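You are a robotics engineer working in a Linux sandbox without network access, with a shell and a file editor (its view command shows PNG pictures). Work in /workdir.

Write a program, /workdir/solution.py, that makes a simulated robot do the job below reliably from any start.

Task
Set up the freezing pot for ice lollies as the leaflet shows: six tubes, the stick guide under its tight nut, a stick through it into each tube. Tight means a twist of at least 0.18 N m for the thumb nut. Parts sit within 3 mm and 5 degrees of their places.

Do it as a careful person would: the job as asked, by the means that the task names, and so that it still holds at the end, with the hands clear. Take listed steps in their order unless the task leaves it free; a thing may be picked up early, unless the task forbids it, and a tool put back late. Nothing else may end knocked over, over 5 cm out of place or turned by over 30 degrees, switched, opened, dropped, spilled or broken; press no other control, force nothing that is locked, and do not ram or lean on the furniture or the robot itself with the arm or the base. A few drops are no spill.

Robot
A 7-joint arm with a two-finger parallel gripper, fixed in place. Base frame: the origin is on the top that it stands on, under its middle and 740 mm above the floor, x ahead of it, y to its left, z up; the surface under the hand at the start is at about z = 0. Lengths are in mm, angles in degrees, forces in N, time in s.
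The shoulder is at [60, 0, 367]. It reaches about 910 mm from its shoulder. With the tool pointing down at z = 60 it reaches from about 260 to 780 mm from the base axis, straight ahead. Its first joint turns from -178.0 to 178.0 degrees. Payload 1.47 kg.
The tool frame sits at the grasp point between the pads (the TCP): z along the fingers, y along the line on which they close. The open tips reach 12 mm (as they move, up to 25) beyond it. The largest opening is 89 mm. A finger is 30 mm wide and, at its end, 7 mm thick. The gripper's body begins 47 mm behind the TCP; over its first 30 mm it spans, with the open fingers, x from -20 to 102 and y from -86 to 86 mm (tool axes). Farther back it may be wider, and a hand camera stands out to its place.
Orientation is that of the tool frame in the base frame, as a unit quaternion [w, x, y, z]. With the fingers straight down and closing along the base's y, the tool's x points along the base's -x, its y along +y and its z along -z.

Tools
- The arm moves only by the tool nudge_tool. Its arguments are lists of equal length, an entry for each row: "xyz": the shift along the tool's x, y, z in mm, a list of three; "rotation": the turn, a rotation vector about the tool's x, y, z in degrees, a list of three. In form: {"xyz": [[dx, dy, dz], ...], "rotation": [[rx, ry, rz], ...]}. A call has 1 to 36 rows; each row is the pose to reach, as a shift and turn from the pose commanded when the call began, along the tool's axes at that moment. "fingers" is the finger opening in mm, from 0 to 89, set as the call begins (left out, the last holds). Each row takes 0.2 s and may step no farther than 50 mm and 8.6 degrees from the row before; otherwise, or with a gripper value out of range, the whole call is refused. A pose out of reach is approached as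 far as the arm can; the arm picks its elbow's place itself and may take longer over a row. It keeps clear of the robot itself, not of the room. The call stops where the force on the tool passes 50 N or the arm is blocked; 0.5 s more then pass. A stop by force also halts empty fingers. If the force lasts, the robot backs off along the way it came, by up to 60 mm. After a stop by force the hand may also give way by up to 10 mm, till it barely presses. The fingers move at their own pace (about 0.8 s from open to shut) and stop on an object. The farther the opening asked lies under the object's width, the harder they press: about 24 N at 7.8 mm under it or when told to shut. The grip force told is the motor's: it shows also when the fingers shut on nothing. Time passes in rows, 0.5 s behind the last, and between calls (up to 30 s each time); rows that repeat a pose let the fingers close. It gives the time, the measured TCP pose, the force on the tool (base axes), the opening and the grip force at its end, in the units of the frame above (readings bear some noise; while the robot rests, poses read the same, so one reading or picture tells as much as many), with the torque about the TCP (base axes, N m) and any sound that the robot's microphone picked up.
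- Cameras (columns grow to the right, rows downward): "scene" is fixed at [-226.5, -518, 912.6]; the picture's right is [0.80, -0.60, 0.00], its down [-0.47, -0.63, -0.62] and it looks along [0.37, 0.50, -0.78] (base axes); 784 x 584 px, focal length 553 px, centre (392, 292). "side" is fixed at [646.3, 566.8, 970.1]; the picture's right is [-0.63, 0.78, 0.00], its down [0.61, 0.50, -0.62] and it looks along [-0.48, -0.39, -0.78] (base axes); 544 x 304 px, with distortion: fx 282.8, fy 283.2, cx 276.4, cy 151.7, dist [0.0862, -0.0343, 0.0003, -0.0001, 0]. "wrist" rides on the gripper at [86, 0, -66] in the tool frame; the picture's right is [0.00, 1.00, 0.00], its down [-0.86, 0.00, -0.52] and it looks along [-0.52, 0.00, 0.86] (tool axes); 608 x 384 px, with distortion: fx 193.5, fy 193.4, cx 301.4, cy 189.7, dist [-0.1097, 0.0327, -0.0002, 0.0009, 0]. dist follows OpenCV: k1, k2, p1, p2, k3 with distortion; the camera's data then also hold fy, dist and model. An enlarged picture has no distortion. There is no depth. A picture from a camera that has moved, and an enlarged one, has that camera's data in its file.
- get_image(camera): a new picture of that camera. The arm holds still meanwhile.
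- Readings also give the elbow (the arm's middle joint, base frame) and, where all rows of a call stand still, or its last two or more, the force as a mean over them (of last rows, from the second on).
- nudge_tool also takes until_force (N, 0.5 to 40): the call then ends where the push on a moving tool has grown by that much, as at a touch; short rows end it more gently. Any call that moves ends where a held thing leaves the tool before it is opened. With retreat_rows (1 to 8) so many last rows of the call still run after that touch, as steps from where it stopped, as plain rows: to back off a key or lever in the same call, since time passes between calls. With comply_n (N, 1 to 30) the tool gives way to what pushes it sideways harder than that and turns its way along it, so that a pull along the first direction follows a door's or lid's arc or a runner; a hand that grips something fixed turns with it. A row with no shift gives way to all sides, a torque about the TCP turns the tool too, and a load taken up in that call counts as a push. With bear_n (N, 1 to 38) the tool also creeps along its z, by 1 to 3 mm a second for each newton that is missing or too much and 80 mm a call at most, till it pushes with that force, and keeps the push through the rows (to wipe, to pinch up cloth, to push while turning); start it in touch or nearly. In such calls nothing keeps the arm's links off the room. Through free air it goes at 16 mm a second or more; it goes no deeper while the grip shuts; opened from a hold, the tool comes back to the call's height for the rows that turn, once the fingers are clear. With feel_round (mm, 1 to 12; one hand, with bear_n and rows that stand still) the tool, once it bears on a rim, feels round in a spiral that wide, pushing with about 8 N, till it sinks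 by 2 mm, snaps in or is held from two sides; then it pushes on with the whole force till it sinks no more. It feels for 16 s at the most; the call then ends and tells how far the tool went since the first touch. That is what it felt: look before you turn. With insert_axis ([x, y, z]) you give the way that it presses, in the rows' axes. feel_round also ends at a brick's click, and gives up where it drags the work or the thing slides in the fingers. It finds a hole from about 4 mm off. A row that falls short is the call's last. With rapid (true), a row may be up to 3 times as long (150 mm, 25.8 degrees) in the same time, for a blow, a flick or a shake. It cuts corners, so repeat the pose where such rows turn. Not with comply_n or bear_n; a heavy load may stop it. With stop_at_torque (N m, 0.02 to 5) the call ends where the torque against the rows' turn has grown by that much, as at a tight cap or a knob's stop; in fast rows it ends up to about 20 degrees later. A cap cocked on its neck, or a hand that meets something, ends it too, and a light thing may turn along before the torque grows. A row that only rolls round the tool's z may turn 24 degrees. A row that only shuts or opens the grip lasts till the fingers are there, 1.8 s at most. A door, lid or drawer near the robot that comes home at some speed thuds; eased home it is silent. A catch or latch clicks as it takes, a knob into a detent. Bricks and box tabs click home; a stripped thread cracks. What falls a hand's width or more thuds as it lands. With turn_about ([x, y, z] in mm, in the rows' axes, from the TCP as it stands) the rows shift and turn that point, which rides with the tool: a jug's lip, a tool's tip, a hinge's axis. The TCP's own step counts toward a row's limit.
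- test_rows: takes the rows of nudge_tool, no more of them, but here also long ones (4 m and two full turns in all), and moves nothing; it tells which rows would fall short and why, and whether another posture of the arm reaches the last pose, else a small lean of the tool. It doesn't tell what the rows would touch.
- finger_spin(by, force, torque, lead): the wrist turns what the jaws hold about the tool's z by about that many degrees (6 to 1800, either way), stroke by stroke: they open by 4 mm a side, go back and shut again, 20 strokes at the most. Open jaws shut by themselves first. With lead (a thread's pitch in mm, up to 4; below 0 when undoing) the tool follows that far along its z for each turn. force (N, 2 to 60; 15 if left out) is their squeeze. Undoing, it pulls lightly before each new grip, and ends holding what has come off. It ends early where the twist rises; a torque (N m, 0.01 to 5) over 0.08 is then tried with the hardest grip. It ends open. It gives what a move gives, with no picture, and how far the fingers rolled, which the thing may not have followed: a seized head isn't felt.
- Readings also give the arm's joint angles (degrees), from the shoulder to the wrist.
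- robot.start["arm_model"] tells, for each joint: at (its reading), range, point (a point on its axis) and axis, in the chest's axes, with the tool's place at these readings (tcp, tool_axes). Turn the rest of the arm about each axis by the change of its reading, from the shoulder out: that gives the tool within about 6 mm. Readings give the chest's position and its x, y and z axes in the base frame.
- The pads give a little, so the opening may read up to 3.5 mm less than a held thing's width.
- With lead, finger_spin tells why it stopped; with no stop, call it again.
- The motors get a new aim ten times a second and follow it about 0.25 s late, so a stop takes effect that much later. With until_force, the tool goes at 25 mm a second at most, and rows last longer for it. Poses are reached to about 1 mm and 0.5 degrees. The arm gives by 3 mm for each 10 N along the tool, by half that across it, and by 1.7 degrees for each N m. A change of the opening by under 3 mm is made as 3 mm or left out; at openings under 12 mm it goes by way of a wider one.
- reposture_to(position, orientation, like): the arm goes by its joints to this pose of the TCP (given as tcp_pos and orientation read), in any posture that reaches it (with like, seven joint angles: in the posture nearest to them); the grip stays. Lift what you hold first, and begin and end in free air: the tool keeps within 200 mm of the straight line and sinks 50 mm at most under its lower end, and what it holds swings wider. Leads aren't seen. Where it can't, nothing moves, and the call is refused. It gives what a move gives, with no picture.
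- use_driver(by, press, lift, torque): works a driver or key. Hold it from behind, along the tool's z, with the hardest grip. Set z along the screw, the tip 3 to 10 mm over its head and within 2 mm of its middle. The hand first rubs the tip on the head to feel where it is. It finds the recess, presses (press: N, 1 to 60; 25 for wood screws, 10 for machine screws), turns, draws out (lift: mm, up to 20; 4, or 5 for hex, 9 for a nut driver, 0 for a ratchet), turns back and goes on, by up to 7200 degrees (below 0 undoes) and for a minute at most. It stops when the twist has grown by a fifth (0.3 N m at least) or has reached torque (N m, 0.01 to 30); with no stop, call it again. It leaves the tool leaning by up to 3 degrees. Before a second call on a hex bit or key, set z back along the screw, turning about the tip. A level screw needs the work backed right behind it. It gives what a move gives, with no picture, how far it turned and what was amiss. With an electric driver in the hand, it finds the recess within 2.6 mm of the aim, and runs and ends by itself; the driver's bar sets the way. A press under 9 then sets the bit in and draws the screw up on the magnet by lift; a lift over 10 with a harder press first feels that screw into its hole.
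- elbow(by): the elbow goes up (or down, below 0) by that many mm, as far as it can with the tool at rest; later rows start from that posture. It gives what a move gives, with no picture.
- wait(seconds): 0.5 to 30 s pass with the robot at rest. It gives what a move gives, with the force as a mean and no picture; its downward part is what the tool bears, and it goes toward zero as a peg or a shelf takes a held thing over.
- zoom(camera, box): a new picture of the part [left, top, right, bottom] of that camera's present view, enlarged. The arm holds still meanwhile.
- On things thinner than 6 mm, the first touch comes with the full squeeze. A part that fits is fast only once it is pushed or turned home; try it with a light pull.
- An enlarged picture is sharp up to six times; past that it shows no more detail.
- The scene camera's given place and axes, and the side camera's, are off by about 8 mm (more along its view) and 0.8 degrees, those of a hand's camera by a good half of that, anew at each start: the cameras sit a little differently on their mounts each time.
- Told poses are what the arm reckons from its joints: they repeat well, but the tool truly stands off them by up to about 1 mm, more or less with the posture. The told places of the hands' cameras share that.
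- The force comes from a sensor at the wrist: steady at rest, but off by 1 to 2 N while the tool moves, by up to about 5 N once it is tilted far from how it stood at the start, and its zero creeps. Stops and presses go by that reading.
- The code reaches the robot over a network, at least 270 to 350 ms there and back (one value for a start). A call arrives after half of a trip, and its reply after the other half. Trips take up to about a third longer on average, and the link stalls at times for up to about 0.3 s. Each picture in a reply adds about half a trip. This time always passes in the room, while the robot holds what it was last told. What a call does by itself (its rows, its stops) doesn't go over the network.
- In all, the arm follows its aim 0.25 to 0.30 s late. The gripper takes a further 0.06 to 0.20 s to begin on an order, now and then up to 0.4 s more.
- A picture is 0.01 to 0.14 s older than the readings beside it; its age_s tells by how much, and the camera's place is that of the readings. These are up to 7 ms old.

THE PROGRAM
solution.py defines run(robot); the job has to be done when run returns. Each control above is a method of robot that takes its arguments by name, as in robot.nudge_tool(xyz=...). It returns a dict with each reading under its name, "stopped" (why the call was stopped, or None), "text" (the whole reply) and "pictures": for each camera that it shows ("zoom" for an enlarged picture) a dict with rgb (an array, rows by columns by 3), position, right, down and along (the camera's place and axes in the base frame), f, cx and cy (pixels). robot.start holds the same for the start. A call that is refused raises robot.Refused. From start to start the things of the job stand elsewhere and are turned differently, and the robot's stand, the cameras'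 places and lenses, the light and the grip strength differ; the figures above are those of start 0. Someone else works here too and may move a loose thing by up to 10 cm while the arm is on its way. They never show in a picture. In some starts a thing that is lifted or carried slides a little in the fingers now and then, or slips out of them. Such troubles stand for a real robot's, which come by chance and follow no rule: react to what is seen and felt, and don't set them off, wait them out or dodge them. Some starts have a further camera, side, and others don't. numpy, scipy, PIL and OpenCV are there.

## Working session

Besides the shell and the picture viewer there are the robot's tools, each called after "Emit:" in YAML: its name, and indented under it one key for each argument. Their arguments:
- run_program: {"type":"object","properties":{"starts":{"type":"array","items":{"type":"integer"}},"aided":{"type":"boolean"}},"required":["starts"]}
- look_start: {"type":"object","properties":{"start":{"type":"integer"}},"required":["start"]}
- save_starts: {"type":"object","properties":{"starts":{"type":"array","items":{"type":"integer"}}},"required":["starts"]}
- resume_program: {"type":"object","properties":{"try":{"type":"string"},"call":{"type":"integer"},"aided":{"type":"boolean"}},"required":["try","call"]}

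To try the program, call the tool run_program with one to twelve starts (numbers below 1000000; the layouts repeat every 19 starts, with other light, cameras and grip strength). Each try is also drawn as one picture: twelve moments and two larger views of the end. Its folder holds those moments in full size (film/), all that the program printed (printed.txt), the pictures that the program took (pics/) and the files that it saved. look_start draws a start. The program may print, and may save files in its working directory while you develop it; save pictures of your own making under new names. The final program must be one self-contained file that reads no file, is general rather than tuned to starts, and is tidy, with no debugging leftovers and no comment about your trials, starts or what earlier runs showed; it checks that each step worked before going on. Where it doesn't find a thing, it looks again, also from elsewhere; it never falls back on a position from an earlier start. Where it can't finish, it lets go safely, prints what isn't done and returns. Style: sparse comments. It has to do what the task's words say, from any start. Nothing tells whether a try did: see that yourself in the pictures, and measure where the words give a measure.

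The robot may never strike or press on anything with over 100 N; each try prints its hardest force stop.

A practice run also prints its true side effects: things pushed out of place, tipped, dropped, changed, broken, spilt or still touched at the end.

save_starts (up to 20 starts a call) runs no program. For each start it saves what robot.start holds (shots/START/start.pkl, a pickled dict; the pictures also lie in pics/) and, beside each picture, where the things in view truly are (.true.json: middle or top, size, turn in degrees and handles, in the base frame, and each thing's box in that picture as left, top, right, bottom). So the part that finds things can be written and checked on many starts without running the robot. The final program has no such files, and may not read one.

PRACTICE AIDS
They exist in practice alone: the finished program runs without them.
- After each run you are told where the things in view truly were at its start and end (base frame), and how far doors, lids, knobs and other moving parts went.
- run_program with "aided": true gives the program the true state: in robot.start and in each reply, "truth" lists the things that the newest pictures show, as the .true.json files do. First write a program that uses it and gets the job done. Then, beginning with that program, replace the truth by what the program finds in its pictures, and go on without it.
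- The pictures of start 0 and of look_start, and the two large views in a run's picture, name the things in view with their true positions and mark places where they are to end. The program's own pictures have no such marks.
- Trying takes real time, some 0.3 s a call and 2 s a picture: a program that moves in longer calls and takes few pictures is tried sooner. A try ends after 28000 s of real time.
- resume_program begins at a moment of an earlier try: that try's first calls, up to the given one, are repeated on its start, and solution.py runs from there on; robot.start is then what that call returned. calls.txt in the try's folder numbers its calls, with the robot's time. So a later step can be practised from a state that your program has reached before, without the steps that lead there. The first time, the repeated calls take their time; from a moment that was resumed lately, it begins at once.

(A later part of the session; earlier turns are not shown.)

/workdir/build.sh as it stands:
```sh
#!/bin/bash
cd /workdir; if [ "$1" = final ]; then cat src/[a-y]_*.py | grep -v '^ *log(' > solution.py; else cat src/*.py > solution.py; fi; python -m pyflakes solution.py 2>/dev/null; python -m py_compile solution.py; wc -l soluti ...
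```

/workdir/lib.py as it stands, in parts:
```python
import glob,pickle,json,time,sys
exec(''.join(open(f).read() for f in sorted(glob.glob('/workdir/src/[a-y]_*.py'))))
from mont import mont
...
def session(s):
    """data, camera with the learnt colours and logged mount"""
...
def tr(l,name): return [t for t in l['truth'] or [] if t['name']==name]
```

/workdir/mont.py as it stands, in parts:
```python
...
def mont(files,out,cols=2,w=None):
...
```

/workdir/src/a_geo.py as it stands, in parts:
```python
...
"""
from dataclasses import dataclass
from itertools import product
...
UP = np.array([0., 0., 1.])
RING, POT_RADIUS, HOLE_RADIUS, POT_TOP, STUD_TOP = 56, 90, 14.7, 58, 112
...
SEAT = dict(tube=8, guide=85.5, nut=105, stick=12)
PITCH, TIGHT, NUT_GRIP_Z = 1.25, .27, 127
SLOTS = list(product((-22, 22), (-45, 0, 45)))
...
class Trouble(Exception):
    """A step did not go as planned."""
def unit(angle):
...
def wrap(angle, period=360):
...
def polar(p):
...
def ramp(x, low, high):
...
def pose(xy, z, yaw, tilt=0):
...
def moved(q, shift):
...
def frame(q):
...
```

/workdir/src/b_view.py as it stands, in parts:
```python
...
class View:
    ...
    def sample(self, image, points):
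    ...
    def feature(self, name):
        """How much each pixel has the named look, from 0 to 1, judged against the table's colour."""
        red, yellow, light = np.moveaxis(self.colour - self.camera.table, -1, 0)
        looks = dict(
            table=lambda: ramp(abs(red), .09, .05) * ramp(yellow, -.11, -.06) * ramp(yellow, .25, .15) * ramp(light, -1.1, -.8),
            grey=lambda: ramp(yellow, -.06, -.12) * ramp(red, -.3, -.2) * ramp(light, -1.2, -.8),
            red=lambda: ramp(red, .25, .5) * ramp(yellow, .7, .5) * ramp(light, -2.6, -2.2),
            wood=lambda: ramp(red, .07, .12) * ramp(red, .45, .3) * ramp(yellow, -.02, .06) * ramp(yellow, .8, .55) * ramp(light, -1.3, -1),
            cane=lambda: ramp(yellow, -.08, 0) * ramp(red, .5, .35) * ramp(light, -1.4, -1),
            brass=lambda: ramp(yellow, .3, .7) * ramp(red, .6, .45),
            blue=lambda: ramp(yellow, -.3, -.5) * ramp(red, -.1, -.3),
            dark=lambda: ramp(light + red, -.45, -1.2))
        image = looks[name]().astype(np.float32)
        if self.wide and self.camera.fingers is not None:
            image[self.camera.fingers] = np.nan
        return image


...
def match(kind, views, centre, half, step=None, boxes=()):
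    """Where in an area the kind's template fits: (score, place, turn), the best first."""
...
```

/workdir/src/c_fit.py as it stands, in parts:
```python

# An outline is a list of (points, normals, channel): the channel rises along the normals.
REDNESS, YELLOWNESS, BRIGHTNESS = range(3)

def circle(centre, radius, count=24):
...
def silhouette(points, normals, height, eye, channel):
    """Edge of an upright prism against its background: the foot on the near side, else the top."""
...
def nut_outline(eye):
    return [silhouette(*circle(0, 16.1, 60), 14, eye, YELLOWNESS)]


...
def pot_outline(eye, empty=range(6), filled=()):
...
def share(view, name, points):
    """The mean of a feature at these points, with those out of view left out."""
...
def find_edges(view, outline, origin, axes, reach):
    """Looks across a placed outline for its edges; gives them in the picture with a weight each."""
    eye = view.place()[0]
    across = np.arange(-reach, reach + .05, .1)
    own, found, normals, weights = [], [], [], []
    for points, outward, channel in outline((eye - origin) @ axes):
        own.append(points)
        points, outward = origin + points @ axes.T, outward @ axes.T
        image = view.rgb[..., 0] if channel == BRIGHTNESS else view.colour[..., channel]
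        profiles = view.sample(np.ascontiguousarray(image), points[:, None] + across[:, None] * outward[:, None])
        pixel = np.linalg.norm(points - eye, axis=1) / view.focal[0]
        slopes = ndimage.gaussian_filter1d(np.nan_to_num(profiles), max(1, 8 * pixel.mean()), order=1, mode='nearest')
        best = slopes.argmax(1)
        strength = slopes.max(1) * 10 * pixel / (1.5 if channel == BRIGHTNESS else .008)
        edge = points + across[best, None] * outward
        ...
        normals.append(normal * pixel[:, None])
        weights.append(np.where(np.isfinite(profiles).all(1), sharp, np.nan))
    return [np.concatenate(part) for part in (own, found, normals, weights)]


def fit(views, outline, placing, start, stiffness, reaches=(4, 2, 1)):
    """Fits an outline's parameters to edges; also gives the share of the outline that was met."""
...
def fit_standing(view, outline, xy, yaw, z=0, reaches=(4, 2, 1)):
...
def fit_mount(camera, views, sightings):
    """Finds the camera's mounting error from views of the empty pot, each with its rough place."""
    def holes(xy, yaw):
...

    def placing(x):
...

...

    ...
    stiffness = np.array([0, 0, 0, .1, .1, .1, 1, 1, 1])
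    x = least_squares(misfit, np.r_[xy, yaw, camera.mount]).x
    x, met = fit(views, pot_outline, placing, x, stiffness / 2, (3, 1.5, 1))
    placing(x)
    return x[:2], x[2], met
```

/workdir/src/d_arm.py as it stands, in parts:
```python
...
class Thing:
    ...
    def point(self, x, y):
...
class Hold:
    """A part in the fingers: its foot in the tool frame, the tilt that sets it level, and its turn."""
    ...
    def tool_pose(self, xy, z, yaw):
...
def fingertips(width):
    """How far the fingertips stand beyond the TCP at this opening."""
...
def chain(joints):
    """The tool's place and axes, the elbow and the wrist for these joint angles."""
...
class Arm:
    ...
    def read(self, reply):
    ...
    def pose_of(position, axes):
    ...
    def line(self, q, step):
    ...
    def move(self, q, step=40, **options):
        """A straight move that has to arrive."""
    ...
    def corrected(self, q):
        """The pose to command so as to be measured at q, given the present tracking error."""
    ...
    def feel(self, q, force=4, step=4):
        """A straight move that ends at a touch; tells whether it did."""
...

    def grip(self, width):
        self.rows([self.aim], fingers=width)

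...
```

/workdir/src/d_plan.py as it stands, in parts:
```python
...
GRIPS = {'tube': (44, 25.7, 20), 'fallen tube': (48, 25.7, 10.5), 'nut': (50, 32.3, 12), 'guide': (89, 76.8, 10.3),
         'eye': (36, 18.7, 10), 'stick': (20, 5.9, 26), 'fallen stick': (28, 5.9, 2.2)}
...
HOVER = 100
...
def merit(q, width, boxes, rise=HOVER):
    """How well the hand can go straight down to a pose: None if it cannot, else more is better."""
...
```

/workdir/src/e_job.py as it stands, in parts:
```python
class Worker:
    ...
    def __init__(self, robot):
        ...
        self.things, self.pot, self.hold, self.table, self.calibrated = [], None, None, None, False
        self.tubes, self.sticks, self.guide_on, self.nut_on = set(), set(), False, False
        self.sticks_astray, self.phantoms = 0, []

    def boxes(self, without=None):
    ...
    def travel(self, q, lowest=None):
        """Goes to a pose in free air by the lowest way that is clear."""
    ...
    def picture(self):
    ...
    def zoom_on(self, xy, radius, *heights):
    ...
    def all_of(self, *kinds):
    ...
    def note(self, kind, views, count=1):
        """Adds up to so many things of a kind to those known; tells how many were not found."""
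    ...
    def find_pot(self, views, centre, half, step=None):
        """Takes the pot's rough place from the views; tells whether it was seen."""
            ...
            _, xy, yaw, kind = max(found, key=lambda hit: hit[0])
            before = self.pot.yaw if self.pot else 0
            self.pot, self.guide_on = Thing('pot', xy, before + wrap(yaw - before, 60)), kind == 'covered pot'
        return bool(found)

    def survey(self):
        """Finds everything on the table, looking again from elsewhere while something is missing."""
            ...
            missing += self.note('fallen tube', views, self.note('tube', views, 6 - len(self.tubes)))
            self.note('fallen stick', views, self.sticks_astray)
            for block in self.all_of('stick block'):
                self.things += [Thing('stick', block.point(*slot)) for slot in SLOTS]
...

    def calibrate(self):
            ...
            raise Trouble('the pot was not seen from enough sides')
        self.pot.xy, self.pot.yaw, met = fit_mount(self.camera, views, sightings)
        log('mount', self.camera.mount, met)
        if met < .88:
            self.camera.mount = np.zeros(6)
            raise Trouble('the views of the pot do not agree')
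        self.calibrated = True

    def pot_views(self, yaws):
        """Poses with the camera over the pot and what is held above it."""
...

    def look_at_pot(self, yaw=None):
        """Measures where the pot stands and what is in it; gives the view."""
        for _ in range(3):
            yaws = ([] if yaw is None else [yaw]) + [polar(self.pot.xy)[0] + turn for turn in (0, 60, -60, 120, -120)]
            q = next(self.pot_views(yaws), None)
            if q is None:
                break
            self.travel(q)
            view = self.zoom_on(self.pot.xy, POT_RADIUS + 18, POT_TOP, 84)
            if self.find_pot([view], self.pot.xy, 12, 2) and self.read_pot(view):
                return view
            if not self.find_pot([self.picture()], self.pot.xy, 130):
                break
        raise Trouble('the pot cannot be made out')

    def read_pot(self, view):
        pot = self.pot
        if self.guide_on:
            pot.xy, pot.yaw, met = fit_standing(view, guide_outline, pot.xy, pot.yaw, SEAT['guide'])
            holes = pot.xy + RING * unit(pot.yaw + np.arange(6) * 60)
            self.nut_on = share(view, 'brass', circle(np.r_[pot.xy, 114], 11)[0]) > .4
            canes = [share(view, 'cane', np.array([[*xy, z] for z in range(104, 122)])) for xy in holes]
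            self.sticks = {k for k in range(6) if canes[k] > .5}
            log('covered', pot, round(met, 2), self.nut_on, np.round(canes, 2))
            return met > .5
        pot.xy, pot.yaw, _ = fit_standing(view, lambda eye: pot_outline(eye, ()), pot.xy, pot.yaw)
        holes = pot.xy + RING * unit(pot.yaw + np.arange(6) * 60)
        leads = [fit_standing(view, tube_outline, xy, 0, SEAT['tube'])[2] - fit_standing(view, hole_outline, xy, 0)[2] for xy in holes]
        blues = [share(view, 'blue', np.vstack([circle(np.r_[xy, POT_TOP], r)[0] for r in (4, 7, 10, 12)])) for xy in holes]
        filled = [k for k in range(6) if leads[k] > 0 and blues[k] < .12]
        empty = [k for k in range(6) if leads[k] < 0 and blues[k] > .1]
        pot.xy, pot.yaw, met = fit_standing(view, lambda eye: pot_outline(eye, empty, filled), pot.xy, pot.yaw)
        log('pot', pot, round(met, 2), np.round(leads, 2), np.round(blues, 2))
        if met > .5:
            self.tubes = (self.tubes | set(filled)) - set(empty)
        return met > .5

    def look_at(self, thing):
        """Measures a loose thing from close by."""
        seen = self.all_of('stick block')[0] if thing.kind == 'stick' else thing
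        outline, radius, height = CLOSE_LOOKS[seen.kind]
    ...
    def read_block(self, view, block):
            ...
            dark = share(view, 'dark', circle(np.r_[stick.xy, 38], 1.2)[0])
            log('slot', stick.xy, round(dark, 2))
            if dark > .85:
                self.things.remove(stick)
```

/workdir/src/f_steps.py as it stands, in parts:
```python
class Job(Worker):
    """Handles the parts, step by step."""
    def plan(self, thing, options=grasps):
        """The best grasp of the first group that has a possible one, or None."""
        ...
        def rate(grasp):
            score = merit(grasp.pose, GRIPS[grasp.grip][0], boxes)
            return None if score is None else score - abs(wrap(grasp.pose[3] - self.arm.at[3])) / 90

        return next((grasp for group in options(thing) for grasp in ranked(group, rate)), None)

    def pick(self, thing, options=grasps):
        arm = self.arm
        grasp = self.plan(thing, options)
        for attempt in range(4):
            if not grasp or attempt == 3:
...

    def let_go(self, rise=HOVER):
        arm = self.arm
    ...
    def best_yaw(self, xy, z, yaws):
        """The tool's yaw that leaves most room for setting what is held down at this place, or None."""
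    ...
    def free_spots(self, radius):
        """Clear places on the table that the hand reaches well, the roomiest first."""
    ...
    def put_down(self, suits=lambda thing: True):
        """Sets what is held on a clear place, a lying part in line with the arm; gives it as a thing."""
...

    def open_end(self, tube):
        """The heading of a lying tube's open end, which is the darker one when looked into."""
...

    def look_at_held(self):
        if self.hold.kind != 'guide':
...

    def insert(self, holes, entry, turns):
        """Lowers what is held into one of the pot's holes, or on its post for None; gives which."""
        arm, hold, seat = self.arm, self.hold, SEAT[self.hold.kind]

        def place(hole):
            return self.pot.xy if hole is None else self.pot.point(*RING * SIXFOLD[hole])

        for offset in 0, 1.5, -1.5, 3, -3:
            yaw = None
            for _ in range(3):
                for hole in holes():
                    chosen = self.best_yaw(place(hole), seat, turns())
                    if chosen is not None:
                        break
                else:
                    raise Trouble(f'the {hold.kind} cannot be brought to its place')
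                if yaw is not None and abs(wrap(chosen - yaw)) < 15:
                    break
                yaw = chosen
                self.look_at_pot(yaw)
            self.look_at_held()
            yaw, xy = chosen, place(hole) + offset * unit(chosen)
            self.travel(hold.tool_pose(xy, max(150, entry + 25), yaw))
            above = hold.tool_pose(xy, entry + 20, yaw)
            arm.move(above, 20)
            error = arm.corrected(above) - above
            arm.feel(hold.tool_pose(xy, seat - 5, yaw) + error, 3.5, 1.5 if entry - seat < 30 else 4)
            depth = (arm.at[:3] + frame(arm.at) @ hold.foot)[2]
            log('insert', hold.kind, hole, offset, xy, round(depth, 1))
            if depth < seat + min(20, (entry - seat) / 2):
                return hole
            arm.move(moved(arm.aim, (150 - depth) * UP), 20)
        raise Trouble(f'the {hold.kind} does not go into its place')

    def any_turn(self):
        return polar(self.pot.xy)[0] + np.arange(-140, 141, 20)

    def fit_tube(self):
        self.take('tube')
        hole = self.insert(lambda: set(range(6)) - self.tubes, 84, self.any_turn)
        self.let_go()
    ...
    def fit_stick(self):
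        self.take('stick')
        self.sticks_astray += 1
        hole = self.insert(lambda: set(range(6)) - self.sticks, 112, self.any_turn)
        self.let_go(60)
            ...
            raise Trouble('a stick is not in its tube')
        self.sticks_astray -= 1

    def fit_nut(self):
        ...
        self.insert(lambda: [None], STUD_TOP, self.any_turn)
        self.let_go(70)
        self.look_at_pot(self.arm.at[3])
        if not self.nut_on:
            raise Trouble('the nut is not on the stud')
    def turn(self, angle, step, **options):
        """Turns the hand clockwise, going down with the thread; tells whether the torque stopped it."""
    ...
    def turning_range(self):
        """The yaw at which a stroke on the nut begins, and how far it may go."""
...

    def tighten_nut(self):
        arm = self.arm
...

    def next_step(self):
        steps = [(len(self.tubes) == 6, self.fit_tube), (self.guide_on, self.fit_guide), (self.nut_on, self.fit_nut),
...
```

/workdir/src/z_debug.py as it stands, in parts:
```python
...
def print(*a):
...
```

```bash
cd /workdir && rm -rf runs/017_start72/data.pkl runs/017_start72/log.txt && cat > t14.py <<'E'
from lib import *
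rows=[]
for s in (72,76,78,51,53,59,56):
    D,cam=session(s)
    for i,l in enumerate(D['log']):
        if 'look_at_pot' not in l['tag'] or not l['tag'].startswith('zoom'): continue
        p=tr(l,'freezing pot')
        if not p or any(t['centre'][2]>80 and t['centre'][2]<100 for t in tr(l,'stick guide')): continue
        v=View(l['pic'],cam); p=p[0]
        m=match('pot',[v],np.array(p['centre'][:2]),12,2)+match('filled pot',[v],np.array(p['centre'][:2]),12,2)
        if not m: print(s,i,'nomatch'); continue
        _,xy,yaw=max(m,key=lambda h:h[0])
        xy,yaw,_=fit_standing(v,lambda eye: pot_outline(eye,()),xy,yaw)
        for h in xy+RING*unit(yaw+np.arange(6)*60):
            has=any(np.linalg.norm(np.array(t['centre'])-[*h,46])<8 for t in tr(l,'lolly tube'))
            a=fit_standing(v,tube_outline,h,0,8); b=fit_standing(v,hole_outline,h,0)
            blue=share(v,'blue',np.vstack([circle(np.r_[h,POT_TOP],r)[0] for r in (4,7,10,12)]))
            rows.append((s,i,has,a[2],np.linalg.norm(a[0]-h),b[2],np.linalg.norm(b[0]-h),blue))
R=np.array(rows); pickle.dump(R,open('/tmp/R.pkl','wb'))
for has in 0,1:
    A=R[R[:,2]==has]; print(has,len(A)); print(np.percentile(A[:,3:],[0,1,5,50,95,99,100],axis=0))
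print(R[(R[:,2]==0)&(R[:,7]<.25)]); print(R[(R[:,2]==1)&((R[:,7]>.08)|(R[:,3]<.8))])
E
python t14.py
```

```text
0 306
[[ 0.08  0.43  0.94  0.03  0.25]
 [ 0.11  0.77  0.97  0.18  0.34]
 [ 0.17  1.39  1.    0.42  0.45]
 [ 0.49  5.22  1.    2.11  0.79]
 [ 0.69  9.13  1.    4.64  0.99]
 [ 0.72 10.01  1.    5.86  1.  ]
 [ 0.75 10.63  1.    6.01  1.  ]]
1 294
[[0.19 0.17 0.19 0.15 0.  ]
 [0.3  0.22 0.28 0.23 0.  ]
 [0.85 0.41 0.44 0.33 0.  ]
 [1.   1.94 0.58 1.94 0.  ]
 [1.   4.79 0.69 4.73 0.09]
 [1.   5.78 1.   5.79 0.12]
 [1.   6.52 1.   6.08 0.13]]
[[56.   15.    0.    0.69  4.73  1.    2.43  0.25]]
[[72.   21.    1.    0.31  2.11  0.5   4.66  0.  ]
 [72.   21.    1.    0.42  1.68  0.58  5.86  0.  ]
 [72.   40.    1.    0.25  0.49  0.61  3.97  0.02]
 [72.   49.    1.    0.78  3.16  0.81  2.39  0.  ]
 [78.   83.    1.    0.31  3.57  0.39  0.34  0.  ]
 [53.   29.    1.    1.    2.59  0.58  1.63  0.13]
 [53.   31.    1.    1.    4.76  0.56  3.8   0.1 ]
 [53.   33.    1.    1.    3.46  0.58  2.49  0.1 ]
 [53.   35.    1.    1.    1.55  0.61  0.76  0.11]
 [53.   35.    1.    1.    0.98  0.56  0.99  0.1 ]
 [53.   37.    1.    1.    0.65  0.56  0.65  0.1 ]
 [53.   37.    1.    1.    1.45  0.58  0.2   0.12]
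 [53.   40.    1.    1.    2.15  0.61  1.17  0.11]
 [53.   40.    1.    0.53  3.05  0.5   2.3   0.  ]
 [59.   29.    1.    1.    1.48  0.64  0.62  0.11]
 [59.   33.    1.    1.    4.14  0.53  3.71  0.12]
 [59.   43.    1.    1.    3.15  0.58  2.63  0.12]
 [59.   43.    1.    1.    2.9   0.56  2.43  0.1 ]
 [59.   58.    1.    1.    3.96  0.56  3.38  0.13]
 [59.   58.    1.    1.    3.75  0.56  3.31  0.11]
 [59.   73.    1.    1.    1.38  0.56  0.52  0.12]
 [59.   73.    1.    1.    0.98  0.58  0.32  0.09]
 [56.   33.    1.    0.42  2.24  0.25  5.78  0.  ]
 [56.   35.    1.    0.39  1.53  0.44  2.59  0.  ]
 [56.   35.    1.    0.42  1.12  0.31  1.55  0.  ]
 [56.   39.    1.    0.19  3.75  0.56  2.92  0.  ]
 [56.   39.    1.    0.28  0.46  0.28  2.6   0.  ]
 [56.   39.    1.    0.3   1.71  0.35  3.1   0.01]]
```

```bash
cd /workdir && grep -h "^slot" runs/016_start78/log.txt runs/016_start72/log.txt | awk '{print $NF}' | tr '\n' ' '; echo; python - <<'E'
from lib import *
ims=[]
for s in 78,72:
  D,cam=session(s)
  for i,l in enumerate(D['log']):
    if 'look_at<pick' in l['tag'] and tr(l,'stick block') and i>88:
        v=View(l['pic'],cam); t=tr(l,'stick block')[0]
        m=match('stick block',[v],np.array(t['centre'][:2]),16,2)
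        if not m: continue
        xy,yaw,met=fit_standing(v,block_outline,*m[0][1:]); b=Thing('b',xy,yaw); out=[]
        for sl in SLOTS:
            p=b.point(*sl); has=any(np.linalg.norm(np.array(q['centre'][:2])-p)<6 for q in tr(l,'bamboo stick'))
            out.append(f"{int(has)}:{share(v,'dark',circle(np.r_[p,38],1.2)[0]):.2f}")
        print(s,i,out); ims.append(l['pic']['rgb'][...,::-1].copy())
mont([ims[k] for k in (1,4,8)],'/tmp/a.png',3)
E
```

```text
0.04 0.1 0.4 0.24 0.52 0.52 0.18 0.11 0.11 0.39 0.34 0.14 0.03 0.0 0.12 0.15 0.28 0.42 0.04 0.13 0.03 0.13 0.43 0.53 0.24 0.54 0.59 0.0 0.13 0.37 0.42 0.48 0.17 0.28 0.42 0.12 0.0 0.03 0.22 
78 95 ['1:0.06', '1:0.13', '1:0.43', '1:0.26', '1:0.55', '1:0.55']
78 99 ['1:0.21', '1:0.14', '1:0.15', '0:1.00', '1:0.42', '1:0.37']
78 103 ['1:0.15', '1:0.03', '1:0.00', '0:1.00', '0:1.00', '1:0.14']
78 107 ['1:0.19', '1:0.32', '1:0.46', '0:1.00', '0:1.00', '0:1.00']
78 111 ['0:1.00', '1:0.05', '1:0.16', '0:1.00', '0:1.00', '0:1.00']
78 115 ['0:1.00', '0:1.00', '1:0.05', '0:1.00', '0:1.00', '0:1.00']
72 90 ['1:0.14', '1:0.45', '1:0.55', '1:0.26', '1:0.56', '1:0.60']
72 94 ['1:0.00', '1:0.15', '1:0.39', '0:1.00', '1:0.44', '1:0.50']
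72 102 ['1:0.18', '1:0.30', '1:0.44', '0:1.00', '0:1.00', '1:0.12']
72 108 ['0:1.00', '1:0.00', '1:0.03', '0:1.00', '0:1.00', '1:0.24']
```

View /tmp/a.png

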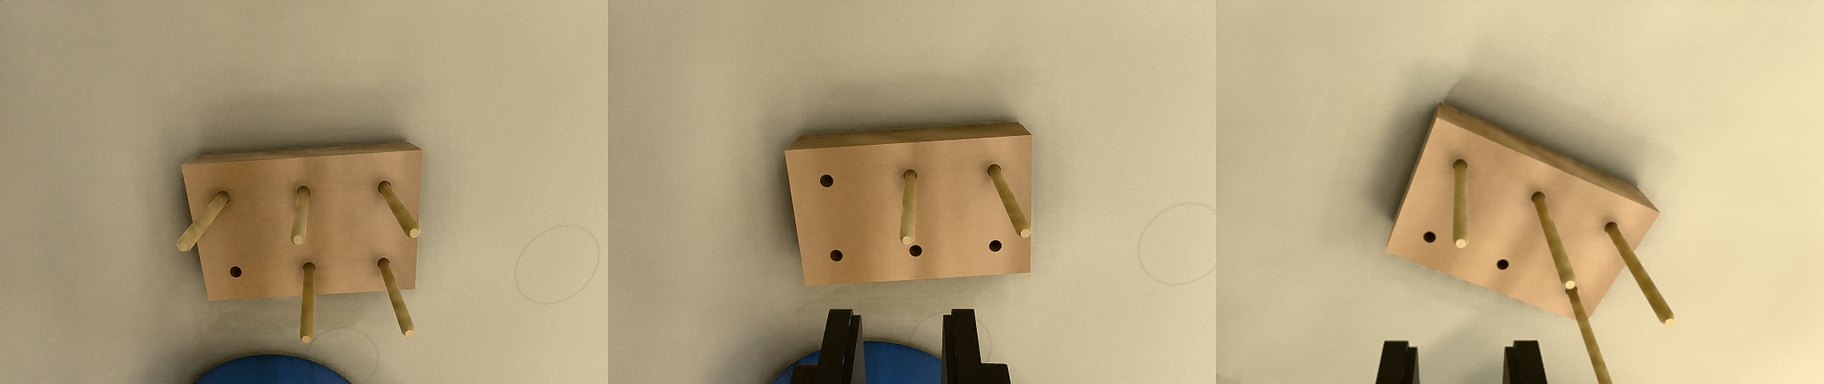

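```bash
cd /workdir && cp -r src /tmp/src_016 && python - <<'E'
import re
def sub(f,a,b):
    s=open(f).read(); assert s.count(a)==1,(f,a,s.count(a)); open(f,'w').write(s.replace(a,b))
V,F,A,P,J,S=('src/'+n+'.py' for n in('b_view','c_fit','d_arm','d_plan','e_job','f_steps'))
sub(V,"brass=lambda: ramp(yellow, .3, .7) * ramp(red, .6, .45),","brass=lambda: np.maximum(ramp(yellow, .3, .7), ramp(light, .05, .12) * ramp(red, .03, .06)) * ramp(red, .6, .45),")
sub(F,"""# An outline is a list of (points, normals, channel): the channel rises along the normals.
REDNESS, YELLOWNESS, BRIGHTNESS = range(3)""","""# An outline is a list of (points, normals, channel): the channel rises along the normals.
REDNESS, YELLOWNESS, BRIGHTNESS, ANY_CHANGE = range(4)""")
sub(F,"""    return [silhouette(*circle(0, 16.1, 60), 14, eye, YELLOWNESS)]""","""    points, normals = circle(0, 16.1, 60)
    near = ((eye - points) * normals).sum(1) > np.linalg.norm(eye) / 4
    return [(points + 14 * UP, normals, ANY_CHANGE), (points[near], normals[near], ANY_CHANGE)]""")
sub(F,"""        image = view.rgb[..., 0] if channel == BRIGHTNESS else view.colour[..., channel]
        profiles = view.sample(np.ascontiguousarray(image), points[:, None] + across[:, None] * outward[:, None])
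        pixel = np.linalg.norm(points - eye, axis=1) / view.focal[0]
        slopes = ndimage.gaussian_filter1d(np.nan_to_num(profiles), max(1, 8 * pixel.mean()), order=1, mode='nearest')
""","""        profiles = view.sample(view.rgb if channel == BRIGHTNESS else view.colour,
                               points[:, None] + across[:, None] * outward[:, None])
        pixel = np.linalg.norm(points - eye, axis=1) / view.focal[0]
        slopes = ndimage.gaussian_filter1d(np.nan_to_num(profiles), max(1, 8 * pixel.mean()), 1, 1, mode='nearest')
        slopes = np.linalg.norm(slopes, axis=-1) if channel == ANY_CHANGE else slopes[..., int(channel == YELLOWNESS)]
""")
sub(F,"np.where(np.isfinite(profiles).all(1), sharp, np.nan)","np.where(np.isfinite(profiles).all((1, 2)), sharp, np.nan)")
sub(F,"""    x = least_squares(misfit, np.r_[xy, yaw, camera.mount]).x
    x, met = fit(views, pot_outline, placing, x, stiffness / 2, (3, 1.5, 1))
    placing(x)
    return x[:2], x[2], met""","""    x = least_squares(misfit, np.r_[xy, yaw, camera.mount]).x
    x = fit(views, pot_outline, placing, x, stiffness / 2, (4, 4))[0]
    placing(x)
    places, _, met = zip(*(fit_standing(view, pot_outline, x[:2], x[2]) for view in views))
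    log('mount', camera.mount, np.round(met, 2), np.ptp(places, axis=0))
    return x[:2], x[2], min(met) > .7 and np.ptp(places, axis=0).max() < 2.5""")
sub(F,'''"""Finds the camera's mounting error from views of the empty pot, each with its rough place."""''','''"""Finds the camera's mounting error and the pot's place from views of it; tells whether they agree."""''')
sub(J,"""        self.pot.xy, self.pot.yaw, met = fit_mount(self.camera, views, sightings)
        log('mount', self.camera.mount, met)
        if met < .88:
            self.camera.mount = np.zeros(6)
            raise Trouble('the views of the pot do not agree')
        self.calibrated = True""","""        self.pot.xy, self.pot.yaw, self.calibrated = fit_mount(self.camera, views, sightings)
        if not self.calibrated:
            self.camera.mount = np.zeros(6)
            raise Trouble('the views of the pot do not agree')""")
E
cat > t15.py <<'E'
from lib import *
for s in (72,76,78,51,53,57,59,56):
    D,cam=session(s); old=cam.mount.copy(); cam.mount=np.zeros(6)
    log=lambda *a: print(s,old,*a,end=' ')
    import lib; lib.log=log
    L=[l for l in D['log'] if 'calibrate' in l['tag']][:5]; views=[View(l['pic'],cam) for l in L]; p=np.array(tr(L[0],'freezing pot')[0]['centre'][:2])
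    sg=[fit_standing(v,pot_outline,*match('pot',[v],p,24,2)[0][1:])[:2] for v in views]
    xy,yaw,ok=fit_mount(cam,views,sg); print(xy-p,ok)
    for i,l in enumerate(D['log']):
        if 'look_at<pick' in l['tag']:
            for t in tr(l,'thumb nut'):
                p=np.array(t['centre'][:2])
                if np.linalg.norm(p-l['tcp'][:2])<50:
                    v=View(l['pic'],cam); m=match('nut',[v],p+2,16,1); xy,_,met=fit_standing(v,nut_outline,m[0][1],0); print('   nut',i,m[0][0].round(2),m[0][1]-p,xy-p,round(met,2))
E
python t15.py
```

```text
72 [-1.17  2.95  4.49  0.24 -0.23  0.34] mount [-1.23  3.11  4.56  0.27 -0.23  0.35] [1. 1. 1. 1. 1.] [0.26 0.57] [ 0.68 -1.13] True
   nut 51 0.99 [-1.  0.] [-0.7  -1.28] 0.96
   nut 61 1.0 [-1.  0.] [-0.1  -0.58] 0.96
   nut 81 1.0 [-1.  0.] [-1.45 -0.2 ] 0.96
76 [-1.67 -0.11  2.83  0.34  0.42  0.29] mount [-1.63 -0.1   2.82  0.34  0.4   0.31] [1. 1. 1. 1. 1.] [0.31 0.24] [-0.07 -0.13] True
   nut 46 1.0 [ 4. -1.] [-0.55  0.19] 0.94
78 [  2.27  -3.33 -11.75   0.46   0.57   0.07] mount [  3.18  -4.76 -12.47   0.19   0.51  -0.19] [1.   1.   1.   0.98 1.  ] [0.93 0.89] [-0.83 -0.29] True
   nut 85 1.0 [ 2. -2.] [-2.17 -0.28] 0.92
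   nut 86 1.0 [ 0. -1.] [-0.95  0.02] 0.96
51 [-1.52  0.09  0.42  0.11 -0.45 -0.08] mount [-1.51  0.08  0.38  0.1  -0.45 -0.08] [1. 1. 1. 1. 1.] [0.15 0.32] [-1.08  0.41] True
   nut 51 0.99 [-1.  0.] [-1.07 -0.65] 0.9
   nut 61 0.99 [-1.  0.] [-1.15 -0.42] 0.93
   nut 71 0.95 [3. 1.] [-1.04 -0.6 ] 0.94
53 [-5.71  2.2  -3.91 -0.2  -0.31 -0.42] mount [-5.91  2.29 -3.94 -0.19 -0.27 -0.44] [1.   1.   1.   0.98 1.  ] [0.29 0.56] [-0.06 -0.7 ] True
57 [-4.11  4.98 -0.15 -0.51  0.05 -0.16] mount [-4.05  4.97 -0.2  -0.52  0.04 -0.16] [1. 1. 1. 1. 1.] [0.15 0.15] [ 0.41 -0.33] True
59 [-1.68  2.17  8.4  -0.   -0.15  0.04] mount [-1.68  2.22  8.39  0.01 -0.15  0.05] [1. 1. 1. 1. 1.] [0.08 0.09] [ 0.52 -0.92] True
56 [-2.07  2.15 -0.95 -0.27 -0.22  0.26] mount [-2.08  2.19 -0.98 -0.27 -0.23  0.28] [1. 1. 1. 1. 1.] [0.19 0.46] [-0.6  -0.86] True
```

```bash
cd /workdir && cat > ed.py <<'E'
def sub(f,a,b):
    s=open(f).read(); assert s.count(a)==1,(f,a,s.count(a)); open(f,'w').write(s.replace(a,b))
def between(f,a,z,b):
    s=open(f).read(); assert s.count(a)==1,(f,a,s.count(a)); i=s.index(a); j=s.index(z,i) if z else len(s); open(f,'w').write(s[:i]+b+s[j:])
G,V,F,A,P,J,S=('/workdir/src/'+n+'.py' for n in('a_geo','b_view','c_fit','d_arm','d_plan','e_job','f_steps'))
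E
python - <<'E'
from ed import *
between(A,"    def grip(self, width):",None,'''    def search(self):
        """Feels round for the hole that what is held has just missed, and pushes it in."""
        self.rows([self.aim] * 2, bear_n=5, feel_round=3)
        self.aim = self.at

    def grip(self, width):
        self.rows([self.aim], fingers=width)

    def swing(self, joints):
        """Goes to a posture along the straight way between the joint angles."""
        start = self.joints
        legs = int(np.abs((joints - start) / [45, 50, 90, 70, 120, 70, 400]).max()) + 1
        for leg in range(legs):
            way = [start + (joints - start) * (leg + f) / legs for f in (.25, .5, .75, 1)]
            position, axes = chain(way[-1])[:2]
            try:
                stopped = self.read(self.robot.reposture_to(
                    position=position.tolist(), orientation=np.roll(Rotation.from_matrix(axes).as_quat(), 1).tolist(),
                    like=way[-1].tolist()))
            except self.robot.Refused:
                log('REFUSED', way[-1])
                for between in way:
                    self.move(self.pose_of(*chain(between)[:2]))
                continue
            self.aim = self.at if stopped else self.pose_of(position, axes)
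            if stopped:
                raise Trouble(stopped)
''')
sub(J,"""        self.tubes, self.sticks, self.guide_on, self.nut_on = set(), set(), False, False
        self.sticks_astray, self.phantoms = 0, []
""","""        self.tubes, self.sticks, self.guide_on, self.nut_on, self.tight = set(), set(), False, False, False
        self.pot_yaw, self.in_block, self.phantoms, self.tried = 0, 6, [], []
""")
sub(J,"""            before = self.pot.yaw if self.pot else 0
            self.pot, self.guide_on = Thing('pot', xy, before + wrap(yaw - before, 60)), kind == 'covered pot'
""","""            self.pot_yaw += wrap(yaw - self.pot_yaw, 60)
            self.pot, self.guide_on = Thing('pot', xy, self.pot_yaw), kind == 'covered pot'
""")
sub(J,"""            self.note('fallen stick', views, self.sticks_astray)
""","""            missing += self.note('fallen stick', views, max(0, 6 - len(self.sticks) - self.in_block))
""")
between(J,"    def look_at_pot(self","    def look_at(self",'''    def look_at_pot(self, yaw=None):
        """Measures where the pot stands and what is in it, from elsewhere if one view is not enough."""
        for attempt in range(4):
            yaws = [yaw] * (yaw is not None) + [polar(self.pot.xy)[0] + turn for turn in (0, 60, -60, 120, -120)]
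            q = next(self.pot_views(np.roll(yaws, -max(0, attempt - 1))), None)
            if q is None:
                break
            self.travel(q)
            view = self.zoom_on(self.pot.xy, POT_RADIUS + 18, POT_TOP, 84)
            if self.find_pot([view], self.pot.xy, 12, 2) and (self.read_guide if self.guide_on else self.read_holes)(view):
                return
            self.find_pot([self.picture()], self.pot.xy, 130)
        raise Trouble('the pot cannot be made out')

    def holes(self):
        return self.pot.xy + RING * unit(self.pot.yaw + np.arange(6) * 60)

    def read_guide(self, view):
        pot = self.pot
        pot.xy, pot.yaw, met = fit_standing(view, guide_outline, pot.xy, pot.yaw, SEAT['guide'])
        brass = share(view, 'brass', circle(np.r_[pot.xy, 114], 11)[0])
        hub = share(view, 'red', circle(np.r_[pot.xy, 97.5], 14.5)[0])
        canes = [share(view, 'cane', np.array([[*xy, z] for z in range(104, 122)])) for xy in self.holes()]
        log('covered', pot, round(met, 2), round(brass, 2), round(hub, 2), np.round(canes, 2))
        if met > .5:
            self.nut_on = brass > .4 or (self.nut_on and hub < .6)
            self.sticks = {k for k in range(6) if canes[k] > .5}
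        return met > .5

    def read_holes(self, view):
        pot, filled, empty = self.pot, set(), set()
        pot.xy, pot.yaw, _ = fit_standing(view, lambda eye: pot_outline(eye, ()), pot.xy, pot.yaw)
        for k, xy in enumerate(self.holes()):
            blue = share(view, 'blue', np.vstack([circle(np.r_[xy, POT_TOP], r)[0] for r in (4, 7, 10, 12)]))
            if blue > .2 and fit_standing(view, hole_outline, xy, 0)[2] > .8:
                empty.add(k)
            elif blue < .2 and fit_standing(view, tube_outline, xy, 0, SEAT['tube'])[2] > .8:
                filled.add(k)
        pot.xy, pot.yaw, met = fit_standing(view, lambda eye: pot_outline(eye, empty, filled), pot.xy, pot.yaw)
        log('pot', pot, round(met, 2), filled, empty)
        if met > .5:
            self.tubes = (self.tubes | filled) - empty
        return met > .5

''')
sub(J,"""            log('slot', stick.xy, round(dark, 2))
            if dark > .85:
                self.things.remove(stick)
""","""            if dark > .9:
                self.things.remove(stick)
        self.in_block = len(self.all_of('stick'))
""")
sub(S,"""            score = merit(grasp.pose, GRIPS[grasp.grip][0], boxes)
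            return None if score is None else score - abs(wrap(grasp.pose[3] - self.arm.at[3])) / 90
""","""            q = grasp.pose
            score = merit(q, GRIPS[grasp.grip][0], boxes)
            failures = sum(np.linalg.norm(q[:2] - old[:2]) < 20 and abs(wrap(q[3] - old[3])) < 35 for old in self.tried)
            return None if score is None else score - abs(wrap(q[3] - self.arm.at[3])) / 90 - 6 * failures
""")
sub(S,"""        grasp = self.plan(thing, options)
        for attempt in range(4):""","""        grasp, tried = self.plan(thing, options), self.tried
        for attempt in range(4):""") if 0 else None
between(S,"    def pick(self","    def let_go",'''    def hover(self, thing, options):
        """Goes over a thing and measures it until the best grasp lies right below; gives that grasp."""
        arm, grasp = self.arm, self.plan(thing, options)
        for _ in range(3):
            if not grasp:
                break
            if arm.width > GRIPS[grasp.grip][0] + 3:
                arm.grip(GRIPS[grasp.grip][0])
            self.travel(moved(grasp.pose, HOVER * UP))
            self.tried.append(grasp.pose)
            self.look_at(thing)
            self.tried.pop()
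            if thing not in self.things:
                return None
            grasp = self.plan(thing, options)
            if grasp:
                change = moved(grasp.pose, HOVER * UP) - arm.at
                if np.linalg.norm(change[:3]) < 20 and abs(wrap(change[3:])).max() < 12:
                    return grasp
        raise Trouble(f'the hand cannot get at the {thing.kind}')

    def pick(self, thing, options=grasps):
        arm, grasp = self.arm, self.hover(thing, options)
        if not grasp:
            return None
        wide, width, depth = GRIPS[grasp.grip]
        self.tried.append(grasp.pose)
        arm.move(moved(grasp.pose, HOVER * UP), fingers=wide)
        above = moved(grasp.pose, (depth + 22) * UP)
        arm.move(above, 20)
        arm.feel(arm.corrected(above) - above + grasp.pose, 6, 5)
        if arm.at[2] > grasp.pose[2] + 3:
            raise Trouble(f'the fingers met something on the way to the {thing.kind}')
        arm.grip(0)
        if abs(arm.width - width) > 2.5:
            arm.grip(wide)
            raise Trouble(f'the fingers missed the {thing.kind}')
        self.tried.pop()
        self.things.remove(thing)
        self.hold = grasp.hold
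        self.in_block -= thing.kind == 'stick'
        arm.move(moved(arm.aim, HOVER * UP), 15)
        return grasp

''')
between(S,"    def open_end(self","    def open_end(self",'''    def lay_stick_down(self):
        """Leans a held stick over as far as the hand can and lets it go with its foot on the table."""
        hold, arm, boxes = self.hold, self.arm, self.boxes()
        for xy, tilt in product(self.free_spots(70)[:30], (65, 50) if hold.tilt < 30 else (0,)):
            azimuth = polar(xy)[0]
            leaning = Hold('stick', hold.foot, tilt)
            foot = xy + 60 * unit(azimuth) * np.sign(tilt - hold.tilt)
            if merit(leaning.tool_pose(foot, 3, azimuth), 20, boxes) is not None:
                self.travel(leaning.tool_pose(foot, HOVER + 60, azimuth))
                arm.move(leaning.tool_pose(foot, 30, azimuth), 20)
                arm.feel(leaning.tool_pose(foot, 0, azimuth), 2, 2)
                return self.let_go()
        raise Trouble('there is no room to lay the stick down')

''')
between(S,"    def look_at_held(self","    def any_turn",'''    def insert(self, holes, entry, turns):
        """Lowers what is held into one of the pot's holes, or on its post for None; gives which."""
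        arm, hold, seat = self.arm, self.hold, SEAT[self.hold.kind]

        def place(hole):
            return self.pot.xy if hole is None else self.holes()[hole]

        def choose():
            for hole in holes():
                yaw = self.best_yaw(place(hole), seat, turns())
                if yaw is not None:
                    return hole, yaw
            raise Trouble(f'the {hold.kind} cannot be brought to its place')

        def gap():
            return (arm.at[:3] + frame(arm.at) @ hold.foot)[2] - seat

        for _ in range(3):
            hole, yaw = choose()
            for _ in range(2):
                self.look_at_pot(yaw)
                hole, yaw = choose()
                if abs(wrap(yaw - arm.at[3])) < 15:
                    break
            self.travel(hold.tool_pose(place(hole), max(150, entry + 25), yaw))
            log(self.zoom_on(place(hole), 30, entry - 15, entry + 60).wide)
            above = hold.tool_pose(place(hole), entry + 20, yaw)
            arm.move(above, 20)
            goal = hold.tool_pose(place(hole), seat - 5, yaw) + arm.corrected(above) - above
            touched = arm.feel(goal, 3.5, 1.5 if entry - seat < 30 else 4)
            log('insert', hold.kind, hole, place(hole), round(gap(), 1), touched)
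            if gap() > min(10, (entry - seat) / 3):
                arm.search()
                log('searched', round(gap(), 1))
            if touched and gap() < min(20, (entry - seat) / 2):
                return hole
            arm.move(moved(arm.aim, (150 - seat - gap()) * UP), 20)
        raise Trouble(f'the {hold.kind} does not go into its place')

''')
sub(S,"""        self.sticks_astray += 1
""","")
sub(S,"""        self.sticks_astray -= 1
""","")
sub(S,"""        self.let_go(70)
        self.look_at_pot""","""        self.let_go(70)
        self.nut_on, self.tight = True, False
        self.look_at_pot""")
between(S,"    def tighten_nut(self","    def next_step",'''    def wring(self, zero):
        """Turns on in small steps until the twist is enough; gives the most that it came to."""
        twists = [0]
        while len(twists) < 16 and max(twists) < TIGHT:
            self.turn(1.4, 1.5)
            twists.append(self.arm.reply['wrist_torque'][2] - zero)
        return max(twists)

    def nut_is_down(self):
        """Feels the height of the nut with the shut fingers."""
        arm, level = self.arm, STUD_TOP + fingertips(0)
        arm.grip(0)
        arm.move(pose(self.pot.xy, level + 14, arm.aim[3]), 20)
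        arm.feel(pose(self.pot.xy, level - 4, arm.aim[3]), 3, 2)
        height = arm.at[2] - level
        log('nut height', height)
        arm.move(moved(arm.aim, 50 * UP), 20)
        return height < 2.5

    def tighten_nut(self):
        arm = self.arm
        first, stroke = self.turning_range()
        self.travel(pose(self.pot.xy, NUT_GRIP_Z + 50, first))
        arm.grip(46)
        if arm.feel(pose(self.pot.xy, NUT_GRIP_Z, first), 6, 5):
            raise Trouble('the fingers met something on the way to the nut')
        twists = []
        for _ in range(3400 // stroke):
            zero = arm.reply['wrist_torque'][2]
            arm.grip(0)
            if abs(arm.width - GRIPS['nut'][1]) > 2.5:
                raise Trouble('the fingers missed the nut')
            twists.append(self.wring(zero) if self.turn(stroke, 8, stop_at_torque=.12) else 0)
            arm.grip(46)
            # A weak grip may slide round before the full twist is reached.
            tight = twists[-1] >= TIGHT or sum(twist > TIGHT_ENOUGH for twist in twists) > 2
            if tight:
                break
            arm.move(pose(self.pot.xy, NUT_GRIP_Z, arm.aim[3]))
            self.turn(-((first - arm.aim[3]) % 360), 20)
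        log('tight', twists)
        arm.move(moved(arm.aim, 40 * UP), 20)
        self.tight = tight and self.nut_is_down()
        self.look_at_pot(arm.at[3])
        if not self.tight:
            raise Trouble('the nut does not tighten')

''')
between(S,"    def next_step(self",None,'''    def left_to_do(self):
        steps = [(6 - len(self.tubes), self.fit_tube, 'put a tube into the pot'),
                 (not self.guide_on, self.fit_guide, 'put the stick guide on'),
                 (not self.nut_on, self.fit_nut, 'put the nut on'),
                 (not self.tight, self.tighten_nut, 'tighten the nut'),
                 (6 - len(self.sticks), self.fit_stick, 'put a stick in')]
        return [(step, words) for count, step, words in steps for _ in range(count)]

    def back_off(self):
        """Gets the hand empty and clear of the work."""
        arm = self.arm
        if 'left the tool' in (arm.reply['stopped'] or '') or arm.width < 3:
            self.hold = None
        if not self.hold:
            arm.grip(min(89, arm.width + 13))
        arm.rows(arm.line(moved(arm.aim, np.clip(260 - arm.aim[2], 0, 120) * UP), 20))
        if self.hold:
            self.lay_stick_down() if self.hold.kind == 'stick' else self.put_down()

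    def work(self):
        """Does the steps in order; after a trouble it backs off and looks the table over again."""
        fewest, troubles = len(self.left_to_do()), 0
        while troubles < 6:
            try:
                self.back_off()
                self.survey()
                while self.left_to_do():
                    self.left_to_do()[0][0]()
                    if len(self.left_to_do()) < fewest:
                        fewest, troubles = len(self.left_to_do()), 0
                return
            except (Trouble, self.robot.Refused) as trouble:
                print('Trouble:', trouble)
                troubles += 1

    def leave(self):
        for _ in range(3):
            try:
                return self.back_off()
            except (Trouble, self.robot.Refused) as trouble:
                print('Trouble:', trouble)
        self.arm.feel(moved(self.arm.aim, -self.arm.aim[2] * UP), 3)
        self.arm.grip(89)
        self.arm.rows(self.arm.line(moved(self.arm.aim, HOVER * UP), 20))


def run(robot):
    job = Job(robot)
    job.work()
    job.leave()
    undone = Counter(words for _, words in job.left_to_do())
    print('Not done: ' + ', '.join(f'{words} ({count}x)' for words, count in undone.items()) if undone else 'Done.')
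''')
sub(G,"from dataclasses import","from collections import Counter\nfrom dataclasses import")
sub(G,"PITCH, TIGHT, NUT_GRIP_Z = 1.25, .27, 127","PITCH, NUT_GRIP_Z = 1.25, 127\nTIGHT, TIGHT_ENOUGH = .27, .22  # N m")
E
./build.sh
```

```text
1357 solution.py
```

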